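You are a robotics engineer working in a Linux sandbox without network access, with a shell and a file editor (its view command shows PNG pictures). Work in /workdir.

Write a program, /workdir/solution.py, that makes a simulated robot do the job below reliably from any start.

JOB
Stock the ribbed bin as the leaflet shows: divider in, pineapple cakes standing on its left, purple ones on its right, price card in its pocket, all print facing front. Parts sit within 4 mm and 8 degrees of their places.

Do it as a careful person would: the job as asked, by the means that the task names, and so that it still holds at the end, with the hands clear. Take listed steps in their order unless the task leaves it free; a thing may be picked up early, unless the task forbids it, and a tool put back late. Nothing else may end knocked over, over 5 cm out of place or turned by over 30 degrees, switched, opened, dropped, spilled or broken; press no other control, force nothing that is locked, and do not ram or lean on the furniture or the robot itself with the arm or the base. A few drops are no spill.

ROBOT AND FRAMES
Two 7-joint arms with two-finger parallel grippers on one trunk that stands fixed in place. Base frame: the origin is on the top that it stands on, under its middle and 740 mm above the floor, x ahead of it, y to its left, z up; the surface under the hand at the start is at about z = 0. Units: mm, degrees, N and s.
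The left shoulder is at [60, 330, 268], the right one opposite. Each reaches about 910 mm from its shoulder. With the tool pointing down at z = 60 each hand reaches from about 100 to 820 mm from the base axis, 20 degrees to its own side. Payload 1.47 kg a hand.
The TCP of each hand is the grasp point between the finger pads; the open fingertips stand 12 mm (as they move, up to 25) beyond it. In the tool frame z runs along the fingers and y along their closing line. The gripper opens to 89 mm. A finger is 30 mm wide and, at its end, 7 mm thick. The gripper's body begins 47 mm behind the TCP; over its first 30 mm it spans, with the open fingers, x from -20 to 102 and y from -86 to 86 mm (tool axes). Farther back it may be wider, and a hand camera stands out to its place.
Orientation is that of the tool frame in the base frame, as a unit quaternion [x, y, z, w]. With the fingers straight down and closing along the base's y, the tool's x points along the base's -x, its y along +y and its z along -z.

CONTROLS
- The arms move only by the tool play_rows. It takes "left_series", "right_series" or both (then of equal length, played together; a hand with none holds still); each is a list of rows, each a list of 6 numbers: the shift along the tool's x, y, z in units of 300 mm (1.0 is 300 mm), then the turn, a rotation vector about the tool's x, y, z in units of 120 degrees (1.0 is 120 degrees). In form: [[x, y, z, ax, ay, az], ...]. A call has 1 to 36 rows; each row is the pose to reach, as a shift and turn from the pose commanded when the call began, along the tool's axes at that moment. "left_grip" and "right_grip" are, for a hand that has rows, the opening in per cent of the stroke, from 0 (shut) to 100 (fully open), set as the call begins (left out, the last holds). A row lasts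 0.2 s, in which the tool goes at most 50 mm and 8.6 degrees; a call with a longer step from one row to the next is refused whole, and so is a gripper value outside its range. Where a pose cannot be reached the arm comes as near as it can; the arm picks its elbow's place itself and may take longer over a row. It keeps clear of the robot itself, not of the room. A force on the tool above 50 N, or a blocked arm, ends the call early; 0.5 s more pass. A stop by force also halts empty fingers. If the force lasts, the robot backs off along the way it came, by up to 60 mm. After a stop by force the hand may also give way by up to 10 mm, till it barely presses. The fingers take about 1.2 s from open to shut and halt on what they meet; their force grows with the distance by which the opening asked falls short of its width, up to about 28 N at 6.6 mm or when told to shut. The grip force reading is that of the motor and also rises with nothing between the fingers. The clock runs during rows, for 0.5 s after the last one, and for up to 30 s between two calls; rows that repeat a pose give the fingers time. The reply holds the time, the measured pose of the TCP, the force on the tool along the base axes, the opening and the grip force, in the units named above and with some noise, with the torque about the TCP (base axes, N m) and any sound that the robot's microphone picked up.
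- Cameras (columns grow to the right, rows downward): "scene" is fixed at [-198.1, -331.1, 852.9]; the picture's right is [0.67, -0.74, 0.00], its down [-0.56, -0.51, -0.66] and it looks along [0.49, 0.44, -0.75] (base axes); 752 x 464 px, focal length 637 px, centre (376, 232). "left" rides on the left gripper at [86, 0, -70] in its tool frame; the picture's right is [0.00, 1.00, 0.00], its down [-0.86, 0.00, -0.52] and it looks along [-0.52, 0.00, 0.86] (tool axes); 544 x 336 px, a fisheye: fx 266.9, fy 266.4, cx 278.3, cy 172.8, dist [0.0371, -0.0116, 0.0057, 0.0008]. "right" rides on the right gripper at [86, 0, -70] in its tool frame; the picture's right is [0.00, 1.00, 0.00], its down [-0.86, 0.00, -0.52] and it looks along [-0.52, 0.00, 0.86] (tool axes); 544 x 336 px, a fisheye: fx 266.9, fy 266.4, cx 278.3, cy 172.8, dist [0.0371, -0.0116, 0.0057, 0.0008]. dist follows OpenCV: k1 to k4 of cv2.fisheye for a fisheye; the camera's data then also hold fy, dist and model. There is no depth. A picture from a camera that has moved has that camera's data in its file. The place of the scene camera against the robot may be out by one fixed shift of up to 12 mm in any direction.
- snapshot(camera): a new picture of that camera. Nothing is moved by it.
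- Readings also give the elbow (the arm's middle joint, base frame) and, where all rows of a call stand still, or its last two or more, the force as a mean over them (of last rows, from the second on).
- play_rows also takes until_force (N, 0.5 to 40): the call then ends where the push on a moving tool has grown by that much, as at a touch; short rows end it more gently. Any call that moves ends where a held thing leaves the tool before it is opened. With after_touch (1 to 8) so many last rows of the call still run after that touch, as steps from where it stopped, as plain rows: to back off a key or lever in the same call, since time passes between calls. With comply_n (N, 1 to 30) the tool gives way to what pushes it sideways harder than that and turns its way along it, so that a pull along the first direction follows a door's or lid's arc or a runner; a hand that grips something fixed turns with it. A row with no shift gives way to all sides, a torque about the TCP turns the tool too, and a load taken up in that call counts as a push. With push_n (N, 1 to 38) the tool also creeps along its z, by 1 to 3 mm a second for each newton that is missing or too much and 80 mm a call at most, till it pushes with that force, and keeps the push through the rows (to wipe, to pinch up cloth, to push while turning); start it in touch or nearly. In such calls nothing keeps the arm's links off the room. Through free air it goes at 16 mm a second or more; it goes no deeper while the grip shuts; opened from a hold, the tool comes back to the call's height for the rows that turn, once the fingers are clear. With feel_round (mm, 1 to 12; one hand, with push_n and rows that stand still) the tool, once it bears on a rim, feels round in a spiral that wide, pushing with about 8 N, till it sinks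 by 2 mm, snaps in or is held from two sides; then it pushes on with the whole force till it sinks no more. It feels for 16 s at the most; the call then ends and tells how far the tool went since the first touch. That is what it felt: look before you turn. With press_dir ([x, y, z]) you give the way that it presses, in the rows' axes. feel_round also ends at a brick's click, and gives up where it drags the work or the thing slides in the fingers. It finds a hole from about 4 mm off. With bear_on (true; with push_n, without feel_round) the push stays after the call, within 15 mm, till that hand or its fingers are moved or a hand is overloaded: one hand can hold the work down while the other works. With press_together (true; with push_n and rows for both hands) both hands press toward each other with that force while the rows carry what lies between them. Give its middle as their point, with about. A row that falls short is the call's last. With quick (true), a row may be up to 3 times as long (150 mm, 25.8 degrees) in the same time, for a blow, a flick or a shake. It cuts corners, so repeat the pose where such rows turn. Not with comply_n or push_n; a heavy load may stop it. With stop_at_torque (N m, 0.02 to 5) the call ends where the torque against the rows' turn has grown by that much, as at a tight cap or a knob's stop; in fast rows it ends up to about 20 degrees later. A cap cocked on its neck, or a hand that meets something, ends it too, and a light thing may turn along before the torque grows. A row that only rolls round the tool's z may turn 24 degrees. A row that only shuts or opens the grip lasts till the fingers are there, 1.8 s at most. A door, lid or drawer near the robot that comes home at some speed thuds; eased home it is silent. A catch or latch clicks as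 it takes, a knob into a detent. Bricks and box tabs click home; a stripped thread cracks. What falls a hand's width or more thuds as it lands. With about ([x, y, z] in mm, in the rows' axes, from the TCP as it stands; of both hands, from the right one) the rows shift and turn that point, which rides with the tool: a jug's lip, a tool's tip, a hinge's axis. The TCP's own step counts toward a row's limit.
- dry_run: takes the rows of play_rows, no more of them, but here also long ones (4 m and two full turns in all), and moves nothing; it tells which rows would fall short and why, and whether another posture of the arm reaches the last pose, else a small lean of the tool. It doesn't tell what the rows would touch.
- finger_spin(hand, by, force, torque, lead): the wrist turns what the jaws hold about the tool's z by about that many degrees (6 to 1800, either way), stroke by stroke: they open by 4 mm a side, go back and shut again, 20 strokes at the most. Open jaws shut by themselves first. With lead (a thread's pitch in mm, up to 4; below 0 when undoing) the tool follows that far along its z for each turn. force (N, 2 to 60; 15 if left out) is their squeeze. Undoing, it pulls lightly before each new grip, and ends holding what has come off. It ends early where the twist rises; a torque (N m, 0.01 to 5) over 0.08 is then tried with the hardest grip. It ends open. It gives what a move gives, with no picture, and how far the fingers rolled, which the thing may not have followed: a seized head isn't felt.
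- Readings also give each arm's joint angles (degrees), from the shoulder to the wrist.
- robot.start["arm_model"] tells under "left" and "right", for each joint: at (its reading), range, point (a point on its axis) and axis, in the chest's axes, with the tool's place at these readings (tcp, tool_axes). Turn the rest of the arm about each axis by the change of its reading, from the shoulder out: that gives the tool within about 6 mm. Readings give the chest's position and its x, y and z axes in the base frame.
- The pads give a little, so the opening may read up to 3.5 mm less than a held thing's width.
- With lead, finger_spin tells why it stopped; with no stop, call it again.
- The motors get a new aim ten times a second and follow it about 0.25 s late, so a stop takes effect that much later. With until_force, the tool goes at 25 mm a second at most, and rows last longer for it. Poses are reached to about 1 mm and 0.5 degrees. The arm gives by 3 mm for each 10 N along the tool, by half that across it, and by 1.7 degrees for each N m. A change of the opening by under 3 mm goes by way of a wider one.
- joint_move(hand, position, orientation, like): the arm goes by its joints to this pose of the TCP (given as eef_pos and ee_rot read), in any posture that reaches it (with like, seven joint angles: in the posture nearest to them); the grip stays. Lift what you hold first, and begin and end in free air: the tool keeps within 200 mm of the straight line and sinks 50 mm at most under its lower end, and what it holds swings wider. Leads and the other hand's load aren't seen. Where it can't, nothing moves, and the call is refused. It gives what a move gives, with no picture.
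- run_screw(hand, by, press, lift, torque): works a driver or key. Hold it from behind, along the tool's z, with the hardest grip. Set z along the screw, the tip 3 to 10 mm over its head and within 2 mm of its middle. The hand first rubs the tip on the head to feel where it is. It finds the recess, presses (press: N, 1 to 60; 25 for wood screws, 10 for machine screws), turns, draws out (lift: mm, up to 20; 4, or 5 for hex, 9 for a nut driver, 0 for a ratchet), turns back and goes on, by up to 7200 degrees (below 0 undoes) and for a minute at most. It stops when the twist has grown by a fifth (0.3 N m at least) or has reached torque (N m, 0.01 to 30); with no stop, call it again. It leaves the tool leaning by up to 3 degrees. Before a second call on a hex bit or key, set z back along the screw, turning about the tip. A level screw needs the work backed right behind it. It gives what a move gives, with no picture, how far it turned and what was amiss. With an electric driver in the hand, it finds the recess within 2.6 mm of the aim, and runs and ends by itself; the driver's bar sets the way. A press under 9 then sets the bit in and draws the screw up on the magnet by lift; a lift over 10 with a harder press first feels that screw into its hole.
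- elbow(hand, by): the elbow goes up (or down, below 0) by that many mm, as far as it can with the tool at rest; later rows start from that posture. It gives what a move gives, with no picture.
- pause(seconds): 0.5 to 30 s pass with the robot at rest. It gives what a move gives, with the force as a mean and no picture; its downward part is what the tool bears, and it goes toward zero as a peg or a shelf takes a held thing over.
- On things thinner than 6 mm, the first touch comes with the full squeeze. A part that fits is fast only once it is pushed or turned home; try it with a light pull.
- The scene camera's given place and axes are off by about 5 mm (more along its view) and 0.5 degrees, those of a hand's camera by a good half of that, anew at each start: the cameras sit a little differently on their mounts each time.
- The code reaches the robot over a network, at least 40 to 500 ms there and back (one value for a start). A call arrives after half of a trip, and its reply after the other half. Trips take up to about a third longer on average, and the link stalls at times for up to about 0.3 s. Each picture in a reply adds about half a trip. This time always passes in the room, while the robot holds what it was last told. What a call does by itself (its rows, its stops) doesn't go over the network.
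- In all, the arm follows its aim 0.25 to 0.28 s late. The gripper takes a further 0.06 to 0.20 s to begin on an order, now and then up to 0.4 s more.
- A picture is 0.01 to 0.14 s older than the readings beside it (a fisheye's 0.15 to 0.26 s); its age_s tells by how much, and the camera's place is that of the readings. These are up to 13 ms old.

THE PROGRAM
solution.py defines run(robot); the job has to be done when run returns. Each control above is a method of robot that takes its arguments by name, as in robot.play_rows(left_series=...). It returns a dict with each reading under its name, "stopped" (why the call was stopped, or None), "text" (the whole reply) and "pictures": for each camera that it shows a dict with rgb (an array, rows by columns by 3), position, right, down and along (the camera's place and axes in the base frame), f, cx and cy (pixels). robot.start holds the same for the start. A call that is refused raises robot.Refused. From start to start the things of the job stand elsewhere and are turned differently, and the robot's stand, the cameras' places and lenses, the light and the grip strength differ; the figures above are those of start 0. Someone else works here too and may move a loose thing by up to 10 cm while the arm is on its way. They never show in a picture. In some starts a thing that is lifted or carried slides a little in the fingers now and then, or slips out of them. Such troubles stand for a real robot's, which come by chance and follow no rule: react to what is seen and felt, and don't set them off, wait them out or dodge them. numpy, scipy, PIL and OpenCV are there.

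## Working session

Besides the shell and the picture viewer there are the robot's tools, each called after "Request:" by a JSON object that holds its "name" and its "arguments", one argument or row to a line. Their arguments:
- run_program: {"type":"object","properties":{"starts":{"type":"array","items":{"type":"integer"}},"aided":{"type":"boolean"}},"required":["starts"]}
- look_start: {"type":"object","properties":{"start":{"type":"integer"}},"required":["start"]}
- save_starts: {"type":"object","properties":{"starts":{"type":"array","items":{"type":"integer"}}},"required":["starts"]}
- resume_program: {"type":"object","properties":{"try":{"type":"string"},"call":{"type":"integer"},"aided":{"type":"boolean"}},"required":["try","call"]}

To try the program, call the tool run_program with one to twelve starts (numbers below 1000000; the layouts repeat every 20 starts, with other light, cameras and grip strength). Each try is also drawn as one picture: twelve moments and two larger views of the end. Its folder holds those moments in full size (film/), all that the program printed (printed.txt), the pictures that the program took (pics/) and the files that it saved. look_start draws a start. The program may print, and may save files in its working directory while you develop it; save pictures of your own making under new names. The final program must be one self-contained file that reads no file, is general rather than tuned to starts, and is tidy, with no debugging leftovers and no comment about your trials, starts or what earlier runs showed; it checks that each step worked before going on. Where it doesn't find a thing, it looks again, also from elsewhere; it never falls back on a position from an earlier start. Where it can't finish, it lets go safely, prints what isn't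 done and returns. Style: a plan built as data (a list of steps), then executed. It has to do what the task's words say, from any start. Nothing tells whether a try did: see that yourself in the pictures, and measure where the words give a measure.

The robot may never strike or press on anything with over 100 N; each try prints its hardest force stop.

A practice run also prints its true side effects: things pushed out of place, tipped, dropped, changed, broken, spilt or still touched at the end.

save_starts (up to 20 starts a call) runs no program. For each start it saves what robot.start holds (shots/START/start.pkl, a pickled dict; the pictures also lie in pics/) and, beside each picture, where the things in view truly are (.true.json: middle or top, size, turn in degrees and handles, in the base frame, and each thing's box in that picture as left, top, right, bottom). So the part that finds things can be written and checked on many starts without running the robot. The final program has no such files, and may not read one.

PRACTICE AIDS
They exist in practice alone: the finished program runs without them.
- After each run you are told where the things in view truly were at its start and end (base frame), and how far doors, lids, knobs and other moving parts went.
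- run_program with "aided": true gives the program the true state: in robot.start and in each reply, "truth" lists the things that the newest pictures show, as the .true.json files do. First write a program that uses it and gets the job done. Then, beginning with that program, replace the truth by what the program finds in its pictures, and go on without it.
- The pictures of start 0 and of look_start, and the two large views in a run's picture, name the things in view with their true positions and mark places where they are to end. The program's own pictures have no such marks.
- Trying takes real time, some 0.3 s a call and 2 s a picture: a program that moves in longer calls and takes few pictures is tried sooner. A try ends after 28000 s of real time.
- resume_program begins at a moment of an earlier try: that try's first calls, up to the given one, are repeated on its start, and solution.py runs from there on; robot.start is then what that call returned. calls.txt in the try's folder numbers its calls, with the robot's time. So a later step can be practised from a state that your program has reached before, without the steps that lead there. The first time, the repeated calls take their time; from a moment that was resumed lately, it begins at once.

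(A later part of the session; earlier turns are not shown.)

Request:
{"name": "run_program", "arguments": {
  "starts": [0,118,215],
  "aided": true
}}

```text
start 0: the program ran to its end; ended at 401 s after 211 calls; force stops 0; side effects: none; picture: runs/009_start0/film.png
truly, at the start (base frame, mm): ribbed cake bin middle [260.0, 111.0, 53.0], turned -99.0 degrees; bin divider middle [285.0, 426.0, 52.0], turned -90.0 degrees; sleeved price card middle [285.0, -245.0, 37.0], turned -180.0 degrees; purple yam cake pack middle [197.0, 325.0, 45.0], turned -90.0 degrees; pineapple cake pack middle [241.0, 325.0, 45.0], turned -90.0 degrees; pineapple cake pack middle [285.0, 325.0, 45.0], turned 90.0 degrees; purple yam cake pack middle [329.0, 325.0, 45.0], turned -90.0 degrees; pineapple cake pack middle [373.0, 325.0, 45.0], turned -90.0 degrees; purple yam cake pack middle [197.0, -145.0, 45.0], turned 90.0 degrees; pineapple cake pack middle [241.0, -145.0, 45.0], turned -90.0 degrees; purple yam cake pack middle [285.0, -145.0, 45.0], turned -90.0 degrees; pineapple cake pack middle [329.0, -145.0, 45.0], turned -90.0 degrees; purple yam cake pack middle [373.0, -145.0, 45.0], turned -90.0 degrees; cake display leaflet middle [526.0, 90.0, 133.0], turned -90.0 degrees; blue cake tray middle [285.0, -180.0, 23.0], turned -90.0 degrees
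truly, at the end (base frame, mm): ribbed cake bin middle [260.0, 111.0, 53.0], turned -99.0 degrees; bin divider middle [265.0, 110.0, 48.0], turned -99.0 degrees; sleeved price card middle [128.0, 117.0, 77.0], turned -99.0 degrees; purple yam cake pack middle [196.0, 325.0, 45.0], turned -90.0 degrees; pineapple cake pack middle [190.0, 177.0, 41.0], turned -99.0 degrees; pineapple cake pack middle [362.0, 150.0, 64.0], turned -99.0 degrees; purple yam cake pack middle [173.0, 70.0, 41.0], turned -99.0 degrees; pineapple cake pack middle [262.0, 164.0, 56.0], turned -99.0 degrees; purple yam cake pack middle [346.0, 43.0, 41.0], turned -98.0 degrees; pineapple cake pack middle [242.0, -145.0, 45.0], turned -90.0 degrees; purple yam cake pack middle [303.0, 49.0, 41.0], turned -99.0 degrees; pineapple cake pack middle [308.0, 158.0, 70.0], turned -99.0 degrees; purple yam cake pack middle [259.0, 57.0, 41.0], turned -99.0 degrees; brown cake tray middle [285.0, 360.0, 23.0], turned -90.0 degrees; blue cake tray middle [285.0, -179.0, 23.0], turned -90.0 degrees
]), -9.0)
    154 insert at [347.1  42.4 103.9] STOP stopped in row 20 (right hand): the force on the tool changed by as much as was asked; the commanded pose now lies on the row's line, as far along as the tool got []
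    before (array([-0.3, -1.3,  0.4]), 88, 29.8) dz 19.9 off [-0.9  0.3  1. ] -98.0 94 bin [268.4 109.7   0. ] -9.0
purple left [329. 325.  45.] (-88, -54, 40) (-90, 0, 0) [-270.    0.] [-279.    0.] t 323.8
    inhand (array([-0.3,  1. , -0.6]), 89, 29.7) (array([-0.1,  0.2, -1.2]), 89, 29.7) bin (array([268.3953509 , 109.67030705,   0.        ]), -9.0)
    170 insert at [173.7  70.5  85.3] STOP stopped in row 23 (left hand): the force on the tool changed by as much as was asked; the commanded pose now lies on the row's line, as far along as the tool got []
    before (array([ 0.3, -0.1, -0.2]), 89, 29.7) dz 1.3 off [-0.  -0.1  1. ] -99.0 89 bin [268.4 109.7   0. ] -9.0
   no (-90, 0, 0) left hand would fall short: row 2, 3 (row 2: the arm would meet the robot's body; short by 74.0 mm and 0.0 degrees; another posture of the arm reaches
   no (90, 0, 0) left hand would fall short: row 4, 5, 6, 7 (row 4: the arm would meet the robot's body; short by 24.0 mm and 118.0 degrees; another posture of the arm
   no (-90, 15, 0) left hand would fall short: row 2, 3 (row 2: the arm would meet the robot's body; short by 74.0 mm and 0.0 degrees; another posture of the arm reaches
   no (90, 15, 0) left hand would fall short: row 4, 5, 6, 7 (row 4: the arm would meet the robot's body; short by 22.0 mm and 109.0 degrees; another posture of the arm
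   no (-90, 30, 0) left hand would fall short: row 2, 4 (row 2: the arm would meet the robot's body; short by 70.0 mm and 0.0 degrees; another posture of the arm reaches
   no (90, 30, 0) left hand would fall short: row 4, 5 (row 4: the arm would meet the robot's body; short by 36.0 mm and 175.0 degrees; another posture of the arm reach
SKIP purple [197. 325.  45.]
card right None (-139.3, 0, 65) (90, 0, 22) [-180.    0.] [-99.   0.] t 366.5
    inhand (array([-22.3,  -0.1,   0.3]), 1, 1.5) (array([-22.3,  -0.6,   0.2]), 1, 1.5) bin (array([268.3953509 , 109.67030705,   0.        ]), -9.0)
    187 insert at [122.6  87.8 119.5] STOP stopped in row 5 (right hand): the force on the tool changed by as much as was asked; the commanded pose now lies on the row's line, as far along as the tool got []
    before (array([-22.1,   0. ,   0.1]), 1, 1.5) dz 21.5 off [ -0.5 -14.7  12. ] -99.0 18 bin [268.4 109.7   0. ] -9.0

start 118: the program ran to its end; ended at 125 s after 146 calls; force stops 2, the hardest at 62 N; side effects: none; picture: runs/009_start118/film.png
truly, at the start (base frame, mm): ribbed cake bin middle [338.0, 152.0, 53.0], turned 108.0 degrees; bin divider middle [382.0, 486.0, 52.0], turned -92.0 degrees; sleeved price card middle [385.0, -195.0, 37.0], turned -180.0 degrees; purple yam cake pack middle [291.0, 389.0, 45.0], turned -92.0 degrees; pineapple cake pack middle [335.0, 387.0, 45.0], turned -92.0 degrees; pineapple cake pack middle [379.0, 386.0, 45.0], turned 88.0 degrees; purple yam cake pack middle [423.0, 384.0, 45.0], turned -92.0 degrees; pineapple cake pack middle [467.0, 382.0, 45.0], turned -92.0 degrees; purple yam cake pack middle [297.0, -95.0, 45.0], turned 90.0 degrees; pineapple cake pack middle [341.0, -95.0, 45.0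], turned -90.0 degrees; purple yam cake pack middle [385.0, -95.0, 45.0], turned -90.0 degrees; pineapple cake pack middle [429.0, -95.0, 45.0], turned -90.0 degrees; purple yam cake pack middle [473.0, -95.0, 45.0], turned -90.0 degrees; cake display leaflet middle [626.0, 140.0, 133.0], turned -90.0 degrees; brown cake tray middle [380.0, 421.0, 23.0], turned -92.0 degrees; blue cake tray middle [385.0, -130.0, 23.0], turned -90.0 degrees
truly, at the end (base frame, mm): ribbed cake bin middle [337.0, 144.0, 53.0], turned 107.0 degrees; bin divider middle [382.0, 486.0, 52.0], turned -92.0 degrees; sleeved price card middle [466.0, 173.0, 76.0], turned 107.0 degrees; purple yam cake pack middle [291.0, 389.0, 45.0], turned -92.0 degrees; pineapple cake pack middle [335.0, 387.0, 45.0], turned -92.0 degrees; pineapple cake pack middle [379.0, 386.0, 45.0], turned 88.0 degrees; purple yam cake pack middle [423.0, 384.0, 45.0], turned -92.0 degrees; pineapple cake pack middle [467.0, 382.0, 45.0], turned -92.0 degrees; purple yam cake pack middle [297.0, -95.0, 45.0], turned 90.0 degrees; pineapple cake pack middle [308.0, 141.0, 41.0], turned -23.0 degrees; purple yam cake pack middle [385.0, -95.0, 45.0], turned -90.0 degrees; pineapple cake pack middle [290.0, 86.0, 54.0], turned 13.0 degrees; purple yam cake pack middle [473.0, -95.0, 45.0], turned -90.0 degrees; brown cake tray middle [380.0, 421.0, 23.0], turned -92.0 degrees; cake display leaflet middle [626.0, 140.0, 133.0], turned -90.0 degrees; blue cake tray middle [385.0, -130.0, 23.0], turned -90.0 degrees
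le [423. 384.  45.]
    66  ['stops so far: 2, the hardest at 62 N']
   no (90, 0, 0) left hand would fall short: row 1, 2, 3, 4, 5, 6, 7, 8 (row 1: joint 2, 7 at its end (1 is at the shoulder); short by 243.0 mm and 20.0 degrees; anoth
   no (-90, 0, 0) left hand would fall short: row 1, 2, 3, 4, 5, 6, 7, 8, 9, 10, 11 (row 1: joint 2, 7 at its end (1 is at the shoulder); short by 81.0 mm and 54.0 degr
   no (90, 15, 0) left hand would fall short: row 1, 2, 3, 4, 5, 6, 7, 8 (row 1: joint 2, 7 at its end (1 is at the shoulder); short by 242.0 mm and 19.0 degrees; anoth
   no (-90, 15, 0) left hand would fall short: row 1, 2, 3, 4, 5, 6, 7, 8, 9 (row 1: joint 2, 7 at its end (1 is at the shoulder); short by 81.0 mm and 54.0 degrees; ano
   no (90, 30, 0) left hand would fall short: row 1, 2, 3, 4, 5, 6, 7, 8 (row 1: joint 2, 7 at its end (1 is at the shoulder); short by 242.0 mm and 27.0 degrees; anoth
   no (-90, 30, 0) left hand would fall short: row 1, 2, 3, 4, 5, 6, 7, 8, 9 (row 1: joint 2, 7 at its end (1 is at the shoulder); short by 81.0 mm and 55.0 degrees; ano
SKIP purple [291. 389.  45.]
    67 park at [293.1 163.1 237.5] STOP  ['left hand out of reach, approached as far as the arm can: row 2 (row 2: joint 2, 7 at its end (1 is at the shoulder); short by 40.0 mm and 2.0 degrees)']
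    68  ['stops so far: 2, the hardest at 62 N']
card right None (-139.3, 0, 65) (90, 0, -22) [-180.    0.] [-253.    0.] t 99.1
    69 hover ['stops so far: 2, the hardest at 62 N']
    71  ['stops so far: 2, the hardest at 62 N']
    72 down ['stops so far: 2, the hardest at 62 N']
    75 lift ['stops so far: 2, the hardest at 62 N']
    76 carry ['stops so far: 2, the hardest at 62 N']
    inhand (array([21.6,  0.1, -0.8]), 1, 1.7) (array([21.3,  0.4, -1. ]), 1, 1.7) bin (array([328.87140957, 141.51484051,   0.        ]), 197.0)
    78  ['stops so far: 2, the hardest at 62 N']
    79 insert at [474.8 141.5 120.6] STOP stopped in row 4 (right hand): the force on the tool changed by as much as was asked; the commanded pose now lies on the row's line, as far along as the tool got []
    81  ['stops so far: 2, the hardest at 62 N']
    before (array([20.6,  0.4, -0.9]), 1, 1.7) dz 22.6 off [-1. 10. 11.] 107.0 17 bin [328.9 141.5   0. ] 197.0
    83  at [398.3 141.6 207. ] STOP  ['right hand out of reach, approached as far as the arm can: row 6 (row 6: the arm would meet the other arm; short by 12.0 mm and 6.0 degrees)']
    85 park ['stops so far: 2, the hardest at 62 N']

start 215: the program ran to its end; ended at 338 s after 217 calls; force stops 0; side effects: none; picture: runs/009_start215/film.png
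truly, at the start (base frame, mm): ribbed cake bin middle [279.0, 190.0, 53.0], turned -102.0 degrees; bin divider middle [335.0, 526.0, 52.0], turned -90.0 degrees; sleeved price card middle [335.0, -145.0, 37.0], turned -180.0 degrees; purple yam cake pack middle [247.0, 425.0, 45.0], turned -90.0 degrees; pineapple cake pack middle [291.0, 425.0, 45.0], turned -90.0 degrees; pineapple cake pack middle [335.0, 425.0, 45.0], turned 90.0 degrees; purple yam cake pack middle [379.0, 425.0, 45.0], turned -90.0 degrees; pineapple cake pack middle [423.0, 425.0, 45.0], turned -90.0 degrees; purple yam cake pack middle [247.0, -45.0, 45.0], turned 90.0 degrees; pineapple cake pack middle [291.0, -45.0, 45.0], turned -90.0 degrees; purple yam cake pack middle [335.0, -45.0, 45.0], turned -90.0 degrees; pineapple cake pack middle [379.0, -45.0, 45.0], turned -90.0 degrees; purple yam cake pack middle [423.0, -45.0, 45.0], turned -90.0 degrees; brown cake tray middle [335.0, 460.0, 23.0], turned -90.0 degrees; blue cake tray middle [335.0, -80.0, 23.0], turned -90.0 degrees; cake display leaflet middle [576.0, 190.0, 133.0], turned -90.0 degrees
truly, at the end (base frame, mm): ribbed cake bin middle [279.0, 190.0, 53.0], turned -102.0 degrees; bin divider middle [284.0, 189.0, 48.0], turned -102.0 degrees; sleeved price card middle [148.0, 203.0, 77.0], turned -102.0 degrees; purple yam cake pack middle [246.0, 425.0, 45.0], turned -90.0 degrees; pineapple cake pack middle [291.0, 425.0, 45.0], turned -90.0 degrees; pineapple cake pack middle [341.0, 231.0, 41.0], turned -102.0 degrees; purple yam cake pack middle [378.0, 427.0, 45.0], turned -89.0 degrees; pineapple cake pack middle [298.0, 242.0, 41.0], turned -102.0 degrees; purple yam cake pack middle [246.0, -45.0, 45.0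], turned 90.0 degrees; pineapple cake pack middle [232.0, 147.0, 52.0], turned -13.0 degrees; purple yam cake pack middle [320.0, 126.0, 41.0], turned -102.0 degrees; pineapple cake pack middle [254.0, 250.0, 41.0], turned -102.0 degrees; purple yam cake pack middle [275.0, 136.0, 41.0], turned -102.0 degrees; brown cake tray middle [335.0, 460.0, 23.0], turned -90.0 degrees
 [-270.    0.] [-282.    0.] t 287.1
    174 carry at [245.8 425.2 139.4] STOP stopped in row 1 (left hand): the held thing left the tool; the commanded pose is now the measured one []
    inhand (array([ 0.2, -0.1,  0.6]), 91, 30.2) (array([ -0.2,  -0.2, -50.4]), 94, 0.0) bin (array([287.31425461, 188.23275063,   0.        ]), -12.0)
    LOST [('purple', [246.0, 425.0, 45.0], -90.0, 94), ('purple', [378.0, 427.0, 45.0], -89.0, 92), ('purple', [246.0, -45.0, 45.0], 90.0, 87), ('purple', [320.0, 126.0, 41.0], -102.0, 87), ('purple', [275.0, 136.0, 41.0], -102.0, 94)]
   no (90, 0, 22) right hand would fall short: row 5, 6, 7 (row 5: the arm would meet the other arm; short by 29.0 mm and 6.0 degrees; no clear posture reaches the last
   no (90, 0, -22) right hand would fall short: row 5, 6, 7 (row 5: the arm would meet the other arm; short by 50.0 mm and 9.0 degrees; no clear posture reaches the last
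   no (-90, 0, 22) right hand would fall short: row 6, 7, 8, 9 (row 6: joint 3, 7 at its end (1 is at the shoulder); short by 18.0 mm and 28.0 degrees; no clear posture 
   no (-90, 0, -22) right hand would fall short: row 6, 7, 8, 9 (row 6: joint 3, 7 at its end (1 is at the shoulder); short by 19.0 mm and 26.0 degrees; no clear posture 
   no (90, 15, 22) right hand would fall short: row 5, 6, 7 (row 5: the arm would meet the other arm; short by 13.0 mm and 3.0 degrees; no clear posture reaches the last
   no (90, 15, -22) right hand would fall short: row 5, 6, 7 (row 5: the arm would meet the other arm; short by 47.0 mm and 9.0 degrees; no clear posture reaches the last
   no (-90, 15, 22) right hand would fall short: row 7, 8, 9, 10 (row 7: joint 3, 7 at its end (1 is at the shoulder); short by 17.0 mm and 26.0 degrees; no clear posture
   no (-90, 15, -22) right hand would fall short: row 8, 9, 10 (row 8: the arm would meet the other arm; short by 50.0 mm and 9.0 degrees; no clear posture reaches the las
card right None (-139.3, 0, 65) (90, 30, 22) [-180.   30.] [-102.   30.] t 304.9
    inhand (array([-22.5,   0.5,  -0.3]), 0, 1.6) (array([-22.7,  -0.3,   0.1]), 0, 1.6) bin (array([287.31425461, 188.23275063,   0.        ]), -12.0)
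    190 insert at [141.7 173.3 120.2] STOP stopped in row 4 (right hand): the force on the tool changed by as much as was asked; the commanded pose now lies on the row's line, as far along as the tool got []
    before (array([-22.4,   0.1,  -0.2]), 0, 1.6) dz 22.2 off [ -0.  -14.5  12. ] -102.0 19 bin [287.3 188.2   0. ] -12.0
```

```bash
cd /workdir; ls; ls dev runs; cat dev/aided.py
```

```text
dev
pics
runs
shots
solution.py
start0
v
dev:
aided.py
base.py
crop.py
kin.py
mont.py
sheet.py
t1.py
t2.py
t3.py
t4.py
t5.py
t6.py
vis.py
x004.npy

runs:
002_start18
003_start0
004_start0
005_start0
006_start0
007_start0
008_start0
009_start0
009_start118
009_start215
import itertools, pickle, re
import numpy as np
from scipy.spatial.transform import Rotation as Rot

def rz(d): return Rot.from_euler('z', d, degrees=True).as_matrix()
def tool(a): return Rot.from_euler('ZYX', [a[0], 180 + a[1], 0], degrees=True).as_matrix()
def wrap(a): return (a + 180) % 360 - 180
SH = {'left': np.array([60, 330.]), 'right': np.array([60, -330.])}
PARK = {'left': ((380, 620, 290), (-130, 0)), 'right': ((380, -480, 290), (-180, 0))}
LOG = []
class Arm:
    def __init__(s, robot, h):
        s.r, s.h, s.last = robot, h, robot.start
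        s.p, s.R = s.meas(); s.a = np.zeros(2)
    def meas(s): return np.array(s.last[s.h + '_eef_pos'], float), Rot.from_quat(s.last[s.h + '_ee_rot']).as_matrix()
    def row(s, p, a): return [float(x) for x in np.r_[s.R.T @ (p - s.p) / 300, Rot.from_matrix(s.R.T @ tool(a)).as_rotvec(degrees=True) / 120]]
    def path(s, way, pace, turn):
        out, p0, a0 = [], s.p, s.a
        for p, a in way:
            p, a = np.array(p, float), np.array(a, float)
            n = int(max(1, np.ceil(np.linalg.norm(p - p0) / pace), np.ceil(np.linalg.norm(a - a0) / turn)))
            out += [(p0 + (p - p0) * k / n, a0 + (a - a0) * k / n) for k in range(1, n + 1)]; p0, a0 = p, a
        return out
    def dry(s, way):
        t = s.r.dry_run(**{s.h + '_series': [s.row(*w) for w in s.path(way, 400, 60)]})['text']
        return t.startswith('every'), t
    def go(s, way, grip=None, pace=40, fine=False, tag='', **kw):
        P = s.path(way, pace, 8)
        if fine:
            (p1, a1), (p0, a0) = P[-1], (P[-2] if len(P) > 1 else (s.p, s.a)); d = np.linalg.norm(p1 - p0)
            P[-1:] = [(p1 + (p0 - p1) * t / d, a1) for t in (12, 5, 2, .5) if t < d * .7] + [P[-1]]
        while P:
            n = min(36, len(P))
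            while np.abs(np.array([a for _, a in P[:n]]) - s.a).max() > 160: n -= 1
            if grip is not None: kw[s.h + '_grip'] = float(np.clip(grip / .888, 0, 100))
            s.last = r = s.r.play_rows(**{s.h + '_series': [s.row(*w) for w in P[:n]]}, **kw); LOG.append((tag, r, r))
            p, R = s.meas(); tp, s.a = P[n - 1]; P = P[n:]
            short = 'out of reach' in r['text']
            if r['stopped'] or short:
                s.p, s.R = p, R; y = np.degrees(np.arctan2(-R[0, 1], R[1, 1])); s.a = np.array([s.a[0] + wrap(y - s.a[0]), np.degrees(np.arcsin(R[2, 0]))])
                print('   ', len(LOG), tag, 'at', p, 'STOP', (r['stopped'] or '')[:200], [l for l in r['text'].split('\n') if 'out of reach' in l])
                return False
            s.p, s.R = tp + (p - tp) * (.5 if fine and not P else 0), tool(s.a)
        ex = [l for l in r['text'].split('\n') if not l.startswith(('left', 'right', 'time', 'chest'))]
        if ex: print('   ', len(LOG), tag, ex)
        return True
    def grip(s, g):
        s.last = r = s.r.play_rows(**{s.h + '_series': [[0.] * 6], s.h + '_grip': float(g / .888)}); LOG.append(('grip', r, r))
        return r[s.h + '_finger_gap']
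    def snap(s, tag):
        r = s.r.snapshot(camera=s.h); LOG.append((tag, r, s.last)); return r
    def yaw(s, y, p):
        d = np.array(p[:2]) - SH[s.h]; c = np.degrees(np.arctan2(d[1], d[0])) - 180
        return c + wrap(y - c)

def run(robot):
    try: job(robot)
    finally: pickle.dump(LOG, open('log.pkl', 'wb'))

def job(robot):
    A = {h: Arm(robot, h) for h in SH}; seen = {}
    def truth():
        for _, r, _ in LOG[::-1]:
            if 'truth' in r: return r['truth']
    def thing(name, near=None):
        c = [t for t in truth() if name in t['name']]
        if not c: return seen[name]
        seen[name] = t = min(c, key=lambda t: np.linalg.norm(np.array(t['centre']) - (near if near is not None else 0)))
        return t
    def binp():
        t = thing('ribbed'); y = t['yaw'] + 90; return np.r_[t['centre'][:2], 0] + rz(y) @ [8.5, 0, 0], y
    def park(h): A[h].go([(np.r_[A[h].p[:2], max(A[h].p[2], 220)], A[h].a), PARK[h]], tag='park')
    for h, y in (('right', -200), ('left', 380)):
        A[h].go([(np.r_[A[h].p[:2], 310], (0, 0)), ((330, y, 300), (-60, 0)), ((330, y, 300), (-180, 25))], fine=True); A[h].snap('over')
    for h, o in (('left', 'right'), ('right', 'left')):
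        park(o); C, Y = binp(); sg = 1 if h == 'left' else -1
        for yaw, pit, z in ((-90, 10, 230), (-180, 10, 230), (-270, 10, 230)) if h == 'left' else ((-180, 10, 230), (-90, 10, 230), (0, 10, 230)):
            A[h].go([((C[0], C[1], z), (yaw, pit))], fine=True); A[h].snap('cal')
    park('right'); active = 'left'
    packs = [t for t in truth() if 'pack' in t['name']]
    allp = {}
    for _, r, _ in LOG:
        for t in r.get('truth', []):
            if 'pack' in t['name']: allp[tuple(np.round(np.array(t['centre']) / 3))] = t
    packs = list(allp.values()); print(len(packs), 'packs')
    C, Y = binp(); steps = [('divider', 'left', None, (-4, 0, 47))]
    for kind, col in (('pineapple', 54), ('purple', -54)):
        ps = sorted([t for t in packs if kind in t['name']], key=lambda t: -t['centre'][0])
        hs = ['left' if t['centre'][1] > C[1] else 'right' for t in ps]
        def cost(h, k):
            q = (C + rz(Y) @ [k * 44 - 88, col, 0])[:2]; r = np.linalg.norm(q - SH[h]); o = np.linalg.norm(q - SH['left' if h == 'right' else 'right'])
            return max(0, 230 - r) ** 2 + max(0, r - 600) ** 2 + max(0, 230 - o) ** 2 + r * r * 1e-4
        best = min(itertools.permutations(range(5)), key=lambda m: sum(cost(h, k) for h, k in zip(hs, m)))
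        steps += sorted([(kind, h, np.array(t['centre']), (k * 44 - 88, col, 40)) for t, h, k in zip(ps, hs, best)], key=lambda s: (s[1] == 'right') == (kind == 'pineapple'))
    steps.append(('card', 'right', None, (-139.3, 0, 65)))
    for kind, h, near, dest in steps:
        a = A[h]
        if h != active: park(active); active = h
        half = {'divider': 44, 'card': 27}.get(kind, 37); gap = {'divider': 22, 'card': 18}.get(kind, 37)
        def poses(side, lean, off):
            t = thing(kind, near); C, Y = binp(); c = np.array(t['centre'])
            f = t['yaw'] - 90 if kind in ('pineapple', 'purple') else t['yaw'] + 90 if kind == 'card' and 0 else t['yaw']
            if kind == 'card': f = t['yaw'] - 90
            g = Y + 180 if kind != 'divider' else f + (Y - 90 - f + 90) % 180 - 90
            up = half + (1.5 + 5.5 * np.cos(np.radians(lean)) + 15 * np.sin(np.radians(lean)) if half == 37 else -4 if kind == 'divider' else 6)
            p = c + rz(f) @ [0, off, up]; q = C + rz(Y) @ dest + rz(g) @ [0, off, up]
            return p, (a.yaw(f + side, p), lean), q, (a.yaw(g + side, q), lean), up
        at = lambda p, z: np.r_[p[:2], z]
        opts = [(sd, ln, off) for ln in (0, 15, 30) for off in ((22, -22) if kind == 'card' else (0,)) for sd in (90, -90)]
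        def pref(o):
            p, pa, q, qa, up = poses(*o); j = lambda p, y: abs(y - (np.degrees(np.arctan2(*(p[:2] - SH[h])[::-1])) - 180))
            return o[1] * 20 + max(j(p, pa[0]), j(q, qa[0])) + (np.linalg.norm(q[:2] - SH[h]) if kind == 'card' else 0)
        a.go([(at(a.p, max(a.p[2], 200)), a.a)], grip=gap)
        for o in sorted(opts, key=pref):
            p, pa, q, qa, up = poses(*o); H = 120 + half + up
            ok, t = a.dry([(at(p, H), pa), (p, pa), (at(p, H), pa), (at(q, H), qa), (q, qa), (at(q, H), qa)])
            if ok: break
            print('   no', o, t[:150])
        else: print('SKIP', kind, near); continue
        print(kind, h, near, dest, o, np.round(pa), np.round(qa), 't', a.last['time'])
        a.go([(at(p, H), pa), (at(p, p[2] + 55), pa)], fine=True, tag='hover'); a.snap('hover ' + kind)
        p1 = p; p, pa, q, qa, up = poses(*o)
        if np.linalg.norm(p - p1) > 3: print('    MOVED', p1, p); a.go([(at(p, p[2] + 55), pa)], fine=True)
        a.go([(at(p, p[2] + 22), pa)], pace=15, fine=True)
        a.go([(p, pa)], pace=5, until_force=4, tag='down')
        g = a.grip(0); a.snap('grasp ' + kind)
        def inhand():
            t = thing(kind, a.meas()[0] - [0, 0, up]); return np.round(rz(a.a[0]).T @ (t['centre'] - a.meas()[0] + [0, 0, up]), 1), t['tilt'], a.last[h + '_finger_gap']
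        i0 = inhand()
        ok = a.go([(at(p, p[2] + 50), pa)], pace=15, tag='lift') and a.go([(at(p, H), pa), (at(q, H), qa)], fine=True, tag='carry')
        i1 = inhand(); a.snap('held ' + kind); print('    inhand', i0, i1, 'bin', binp())
        if not ok:
            a.snap('lost'); LOG.append(('lost', robot.snapshot(camera='scene'), a.last)); print('    LOST', [(t['name'][:6], t['centre'], t['yaw'], t['tilt']) for t in truth() if kind in t['name']])
            if a.last[h + '_finger_gap'] < 1: continue
        _, _, q, qa, _ = poses(*o) if half != 37 else (0, 0, binp()[0] + rz(binp()[1]) @ dest + [0, 0, up], qa, 0)
        if half != 37: q = binp()[0] + rz(binp()[1]) @ dest + rz(binp()[1] + 180) @ [0, o[2], up]; qa = a.a
        q = q - rz(a.a[0]) @ (i1[0] * [1, 0, 0]); B = rz(binp()[1])
        if kind == 'divider':
            a.go([(q + B @ [-4, 0, 120], qa), (q + B @ [-4, 0, 72], qa), (q + B @ [.3, 0, 66], qa)], pace=10, fine=True); a.snap('enter ' + kind)
        else:
            a.go([(q + [0, 0, 108 if half == 37 else 32], qa)], pace=15, fine=True)
        i2 = inhand()
        a.go([(q - [0, 0, 4], qa)], pace=5, until_force=3, tag='insert'); dz = a.meas()[0][2] - q[2]
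        a.grip(35 if half == 37 else 12)
        a.go([(at(a.p, a.p[2] + 25), a.a), (at(a.p, 170), a.a)], pace=20, fine=True); a.snap('placed ' + kind)
        C, Y = binp(); t = thing(kind, q - [0, 0, up]); print('    before', i2, 'dz %.1f' % dz, 'off', np.round(rz(Y).T @ (t['centre'] - C) - dest, 1), t['yaw'], t['tilt'], 'bin', np.round(C, 1), Y)
    C, Y = binp(); a.go([(at(C, 240), (a.yaw(-180, C), 20))], grip=88, fine=True); a.snap('final'); park(active)
```

```bash
cd /workdir; cat dev/vis.py; cat dev/t2.py; cat dev/sheet.py; cat dev/kin.py
```

```text
import numpy as np, cv2, pickle
from scipy.spatial.transform import Rotation as Rot
from scipy.spatial import ConvexHull
from scipy.ndimage import map_coordinates
from scipy.optimize import least_squares
def rz(d): return Rot.from_euler('z', d, degrees=True).as_matrix()
class Cam:
    def __init__(s, p, d=None):
        s.p = p; s.rgb = p['rgb']
        R = np.array([p['right'], p['down'], p['along']], float).T
        u, _, v = np.linalg.svd(R); s.R0 = u @ v; s.c0 = np.array(p['position'], float)
        s.set(np.zeros(6) if d is None else d)
    def set(s, d):
        s.c = s.c0 + s.R0 @ d[:3]; s.R = s.R0 @ Rot.from_rotvec(d[3:], degrees=True).as_matrix(); return s
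    def proj(s, P):
        q = (np.asarray(P, float) - s.c) @ s.R; p = s.p
        if 'dist' not in p:
            return np.stack([p['f'] * q[..., 0] / q[..., 2] + p['cx'], p['f'] * q[..., 1] / q[..., 2] + p['cy']], -1)
        r = np.hypot(q[..., 0], q[..., 1]) + 1e-9; t = np.arctan2(r, q[..., 2]); k = p['dist']; t2 = t * t
        g = t * (1 + t2 * (k[0] + t2 * (k[1] + t2 * (k[2] + t2 * k[3])))) / r
        return np.stack([p['f'] * g * q[..., 0] + p['cx'], p['fy'] * g * q[..., 1] + p['cy']], -1)
    def ray(s, uv):
        uv = np.asarray(uv, float); p = s.p
        x = (uv[..., 0] - p['cx']) / p['f']; y = (uv[..., 1] - p['cy']) / p.get('fy', p['f'])
        if 'dist' not in p:
            d = np.stack([x, y, np.ones_like(x)], -1); return d / np.linalg.norm(d, axis=-1, keepdims=True) @ s.R.T
        td = np.hypot(x, y) + 1e-12; t = td.copy(); k = p['dist']
        for _ in range(8):
            t2 = t * t; t = td / (1 + t2 * (k[0] + t2 * (k[1] + t2 * (k[2] + t2 * k[3]))))
        return np.stack([np.sin(t) * x / td, np.sin(t) * y / td, np.cos(t)], -1) @ s.R.T
    def plane(s, uv, z):
        d = s.ray(uv); return s.c + d * ((z - s.c[2]) / d[..., 2])[..., None]
    def sample(s, P, img=None):
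        uv = s.proj(P).astype(np.float32)
        return cv2.remap(s.rgb if img is None else img, uv[..., 0], uv[..., 1], cv2.INTER_CUBIC)
def load(run):
    L = pickle.load(open(f'/workdir/runs/{run}/log.pkl', 'rb')); out = {}
    for i, (tag, rep, last) in enumerate(L):
        for c, p in rep.get('pictures', {}).items(): out[i + 1] = (c, p, last, tag, rep.get('truth'))
    return out
def draw(cam, segs, sc=3, box=None, col=(255, 0, 0)):
    im = cv2.resize(cam.rgb, None, fx=sc, fy=sc, interpolation=cv2.INTER_CUBIC)
    for a, b in segs:
        P = np.linspace(a, b, 12); uv = (cam.proj(P) + 0.5) * sc - 0.5
        cv2.polylines(im, [np.round(uv * 16).astype(np.int32)], False, col, 1, cv2.LINE_AA, 4)
    if box: im = im[box[1] * sc:(box[1] + box[3]) * sc, box[0] * sc:(box[0] + box[2]) * sc]
    return im
def save(f, im): cv2.imwrite('/workdir/v/' + f, np.ascontiguousarray(im[..., ::-1]))

def prism(poly, lo, hi, axis):
    """poly: (u, z) corners, extruded along axis (0: x, 1: y). Returns vertices, edges (i, j, f1, f2), normals, offsets."""
    poly = np.array(poly, float); n = len(poly); o = 1 - axis
    V = np.zeros((2 * n, 3)); V[:n, axis] = lo; V[n:, axis] = hi; V[:, o] = np.tile(poly[:, 0], 2); V[:, 2] = np.tile(poly[:, 1], 2)
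    N = np.zeros((n + 2, 3)); d = np.roll(poly, -1, 0) - poly
    N[:n, o] = d[:, 1]; N[:n, 2] = -d[:, 0]; N[n, axis] = -1; N[n + 1, axis] = 1
    N /= np.linalg.norm(N, axis=1, keepdims=True)
    if N[0] @ (V[0] - V.mean(0)) < 0: N[:n] *= -1
    off = np.r_[(N[:n] * V[:n]).sum(1), -lo, hi]
    E = [(i, i + n, (i - 1) % n, i) for i in range(n)] + [(i, (i + 1) % n, i, n) for i in range(n)] + [(i + n, (i + 1) % n + n, i, n + 1) for i in range(n)]
    return V, np.array(E), N, off
def hidden(P, c, solids):
    d = c - P; out = np.zeros(len(P), bool)
    for V, E, N, off in solids:
        a = off - 0.15 - P @ N.T; b = d @ N.T
        t = a / np.where(abs(b) < 1e-9, 1e-9, b)
        out |= np.maximum(np.where(b < 0, t, -1).max(1), 0) < np.minimum(np.where(b >= 0, t, 2).min(1), 1)
    return out
from vis import *
D = load('004_start0')
keys=[11,13,15,17,19,21,23,25,27,50,52,54,56,58]
names='pitch col L w t h1 h2'.split()
def ribs(g):
    p,col,L,w,t,h1,h2=g; S=[]
    for k in range(6):
        x=(k-2.5)*p
        for s in(-1,1): S.append(prism([(x-w,3),(x+w,3),(x+w,h1),(x+t,h2),(x-t,h2),(x-w,h1)],s*col-L/2,s*col+L/2,1))
    return S
x=np.r_[260+6,110,-9, np.zeros(12), 43,53,44,6,2,30,38]
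cams={k:Cam(D[k][1]) for k in keys}
G={k:cv2.GaussianBlur(cams[k].rgb.astype(np.float32).mean(2),(0,0),0.6) for k in keys}
def setc(x):
    for k in keys: cams[k].set(x[3:9] if D[k][0]=='left' else x[9:15])
def world(x,P): return P@rz(x[2]).T+[x[0],x[1],0]
for it,rng in enumerate([7,5,4,3,2,2,1.5,1.5,1.5]):
    setc(x); S=ribs(x[15:]); obs=[]
    for k in keys:
        cam=cams[k]; c=(cam.c-[x[0],x[1],0])@rz(x[2]); I=[];J=[];T=[];IN=[];K=[]
        base=0
        for V,E,N,off in S:
            vis=N@c-off>0.03*np.linalg.norm(c-V[0])
            for i,j,f,g in E:
                if not(vis[f] or vis[g]): continue
                if (not vis[f]) or (vis[g] and N[g,2]>N[f,2]): f,g=g,f
                if N[f,2]<0.1: continue
                kind=0 if not vis[g] else (1 if N[g,2]<0.1 else 2)
                if it<4 and (kind==2 or (kind==1 and abs(N[g,0])>.5)): continue
                l=np.linalg.norm(V[i]-V[j]); m=max(1,int(l/5))
                cen=V[abs(V@N[f]-off[f])<1e-6].mean(0)
                for t in (np.arange(m)+.5)/m: I.append(base+i);J.append(base+j);T.append(t);IN.append(cen);K.append(kind)
            base+=len(V)
        VV=np.vstack([s[0] for s in S]); I=np.array(I);J=np.array(J);T=np.array(T)[:,None]
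        P=VV[I]*(1-T)+VV[J]*T; ok=~hidden(P,c,S)
        uv=cam.proj(world(x,P)); tg=cam.proj(world(x,P+0.01*(VV[J]-VV[I])))-uv; n=np.stack([-tg[:,1],tg[:,0]],1); n/=np.linalg.norm(n,axis=1,keepdims=True)
        n*=np.sign(((cam.proj(world(x,P+0.02*(np.array(IN)-P)))-uv)*n).sum(1))[:,None]
        ss=np.arange(-rng-.5,rng+.51,.25); Q=uv[:,None]+ss[None,:,None]*n[:,None]
        prof=map_coordinates(G[k],[Q[...,1],Q[...,0]],order=3,mode='nearest'); gr=prof[:,4:]-prof[:,:-4]; ss=ss[2:-2]
        a=gr.argmax(1); ok&=(a>0)&(a<len(ss)-1)&(uv[:,0]>4)&(uv[:,0]<540)&(uv[:,1]>4)&(uv[:,1]<332)&(prof.min(1)>40); a=a.clip(1,len(ss)-2); r=np.arange(len(a))
        g0,g1,g2=gr[r,a-1],gr[r,a],gr[r,a+1]; s=ss[a]+.25*.5*(g0-g2)/np.minimum(g0-2*g1+g2,-1e-6); ok&=g1>3
        obs.append((k,I[ok],J[ok],T[ok],(uv+s[:,None]*n)[ok],n[ok],np.minimum(g1[ok]/15,1),np.array(K)[ok]))
    def res(y):
        setc(y); VV=np.vstack([s[0] for s in ribs(y[15:])]); out=[]
        for k,I,J,T,m,n,w,K in obs: out.append(w*((cams[k].proj(world(y,VV[I]*(1-T)+VV[J]*T))-m)*n).sum(1))
        return np.concatenate(out+[y[3:15]/np.tile([3,3,3,.3,.3,.3],2)*.3,(y[15:]-x[15:])*(np.array([1,1,1,30,30,30,1]) if it<4 else .01)])
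    r=least_squares(res,x,loss='soft_l1',f_scale=.3); x=r.x
    print(it,len(r.fun),np.round(np.median(abs(r.fun)),3),np.round(x,2).tolist())
i=0
for o in obs:
    n=len(o[1]); e=r.fun[i:i+n]; i+=n; print(o[0],n,np.round(np.median(abs(e)),2),[np.round(np.median(e[o[7]==q]),2) for q in range(3)])
np.save('x004.npy',x); setc(x); S=ribs(x[15:])
ims=[]
for k,box in[(15,(230,30,260,220)),(58,(130,10,260,220))]:
    segs=[(world(x,V[i]),world(x,V[j])) for V,E,N,o in S for i,j,_,_ in E if max(V[i,2],V[j,2])>10]
    ims.append(draw(cams[k],segs,3,box))
save('a.png',np.hstack(ims))
from vis import *
import sys
run=sys.argv[1]; cols=int(sys.argv[2]); sc=float(sys.argv[3]); D=load(run); ims=[]
for k in map(int,sys.argv[4:]):
    im=cv2.resize(D[k][1]['rgb'],(int(544*sc),int(336*sc)),interpolation=cv2.INTER_CUBIC if sc>1 else cv2.INTER_AREA); cv2.putText(im,f'{k} {D[k][3]}',(4,14),0,.5,(255,0,0),1); ims.append(im)
while len(ims)%cols: ims.append(ims[0]*0)
save('a.png',np.vstack([np.hstack(ims[i:i+cols]) for i in range(0,len(ims),cols)]))
import numpy as np, pickle
from scipy.spatial.transform import Rotation as Rot
from scipy.optimize import least_squares
from base import tool
S=pickle.load(open('/workdir/shots/0/start.pkl','rb'))
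def fk(h,q,pts=False):
    m=S['arm_model'][h]; R=np.eye(3); t=np.zeros(3); P=[]
    for a,p,x,y in zip(m['axis'],m['point'],q,m['at']):
        p=np.array(p); P.append(R@p+t+[0,0,267.8]); r=Rot.from_rotvec(np.array(a)*np.radians(x-y)).as_matrix(); t=t+R@(p-r@p); R=R@r
    out=(R@m['tcp']+t+[0,0,267.8], R@np.array(m['tool_axes']).T)
    return out+(P,) if pts else out
def ik(h,p,R,q0,w=0.01):
    lo,hi=np.array(S['arm_model'][h]['range']).T
    def f(q):
        a,b=fk(h,q); return np.r_[a-p,Rot.from_matrix(b@R.T).as_rotvec(degrees=True)*3,(q-q0)*w]
    r=least_squares(f,np.clip(q0,lo+1,hi-1),bounds=(lo,hi)); return r.x,np.linalg.norm(r.fun[:6])
if __name__=='__main__':
    L=pickle.load(open('../runs/005_start0/log.pkl','rb'))
    for i in [10,34,56,85]:
        for h in('left','right'):
            r=L[i][2]; print(h,np.round(fk(h,r[h+'_joint angles'])[0]-r[h+'_eef_pos'],1))
    for p in[(197,325,89),(189,355,89),(241,325,89),(197,375,89)]:
        for yaw,t in[(-90,0),(-90,10),(-90,20),(-90,30),(-90,-20),(-90,-30)]:
            o=[]
            for q0 in ([-16,-80,21,175,21,87,74],[-90,-80,90,170,90,90,0],[90,-80,-90,170,-90,90,0]):
                q,e=ik('left',np.array(p,float),tool(yaw,t),np.array(q0,float)); o.append(f'{np.round(q).astype(int).tolist()} e{e:.0f} el{np.round(fk("left",q,1)[2][3]).astype(int).tolist()}')
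            print(p,t,' '.join(o))
```

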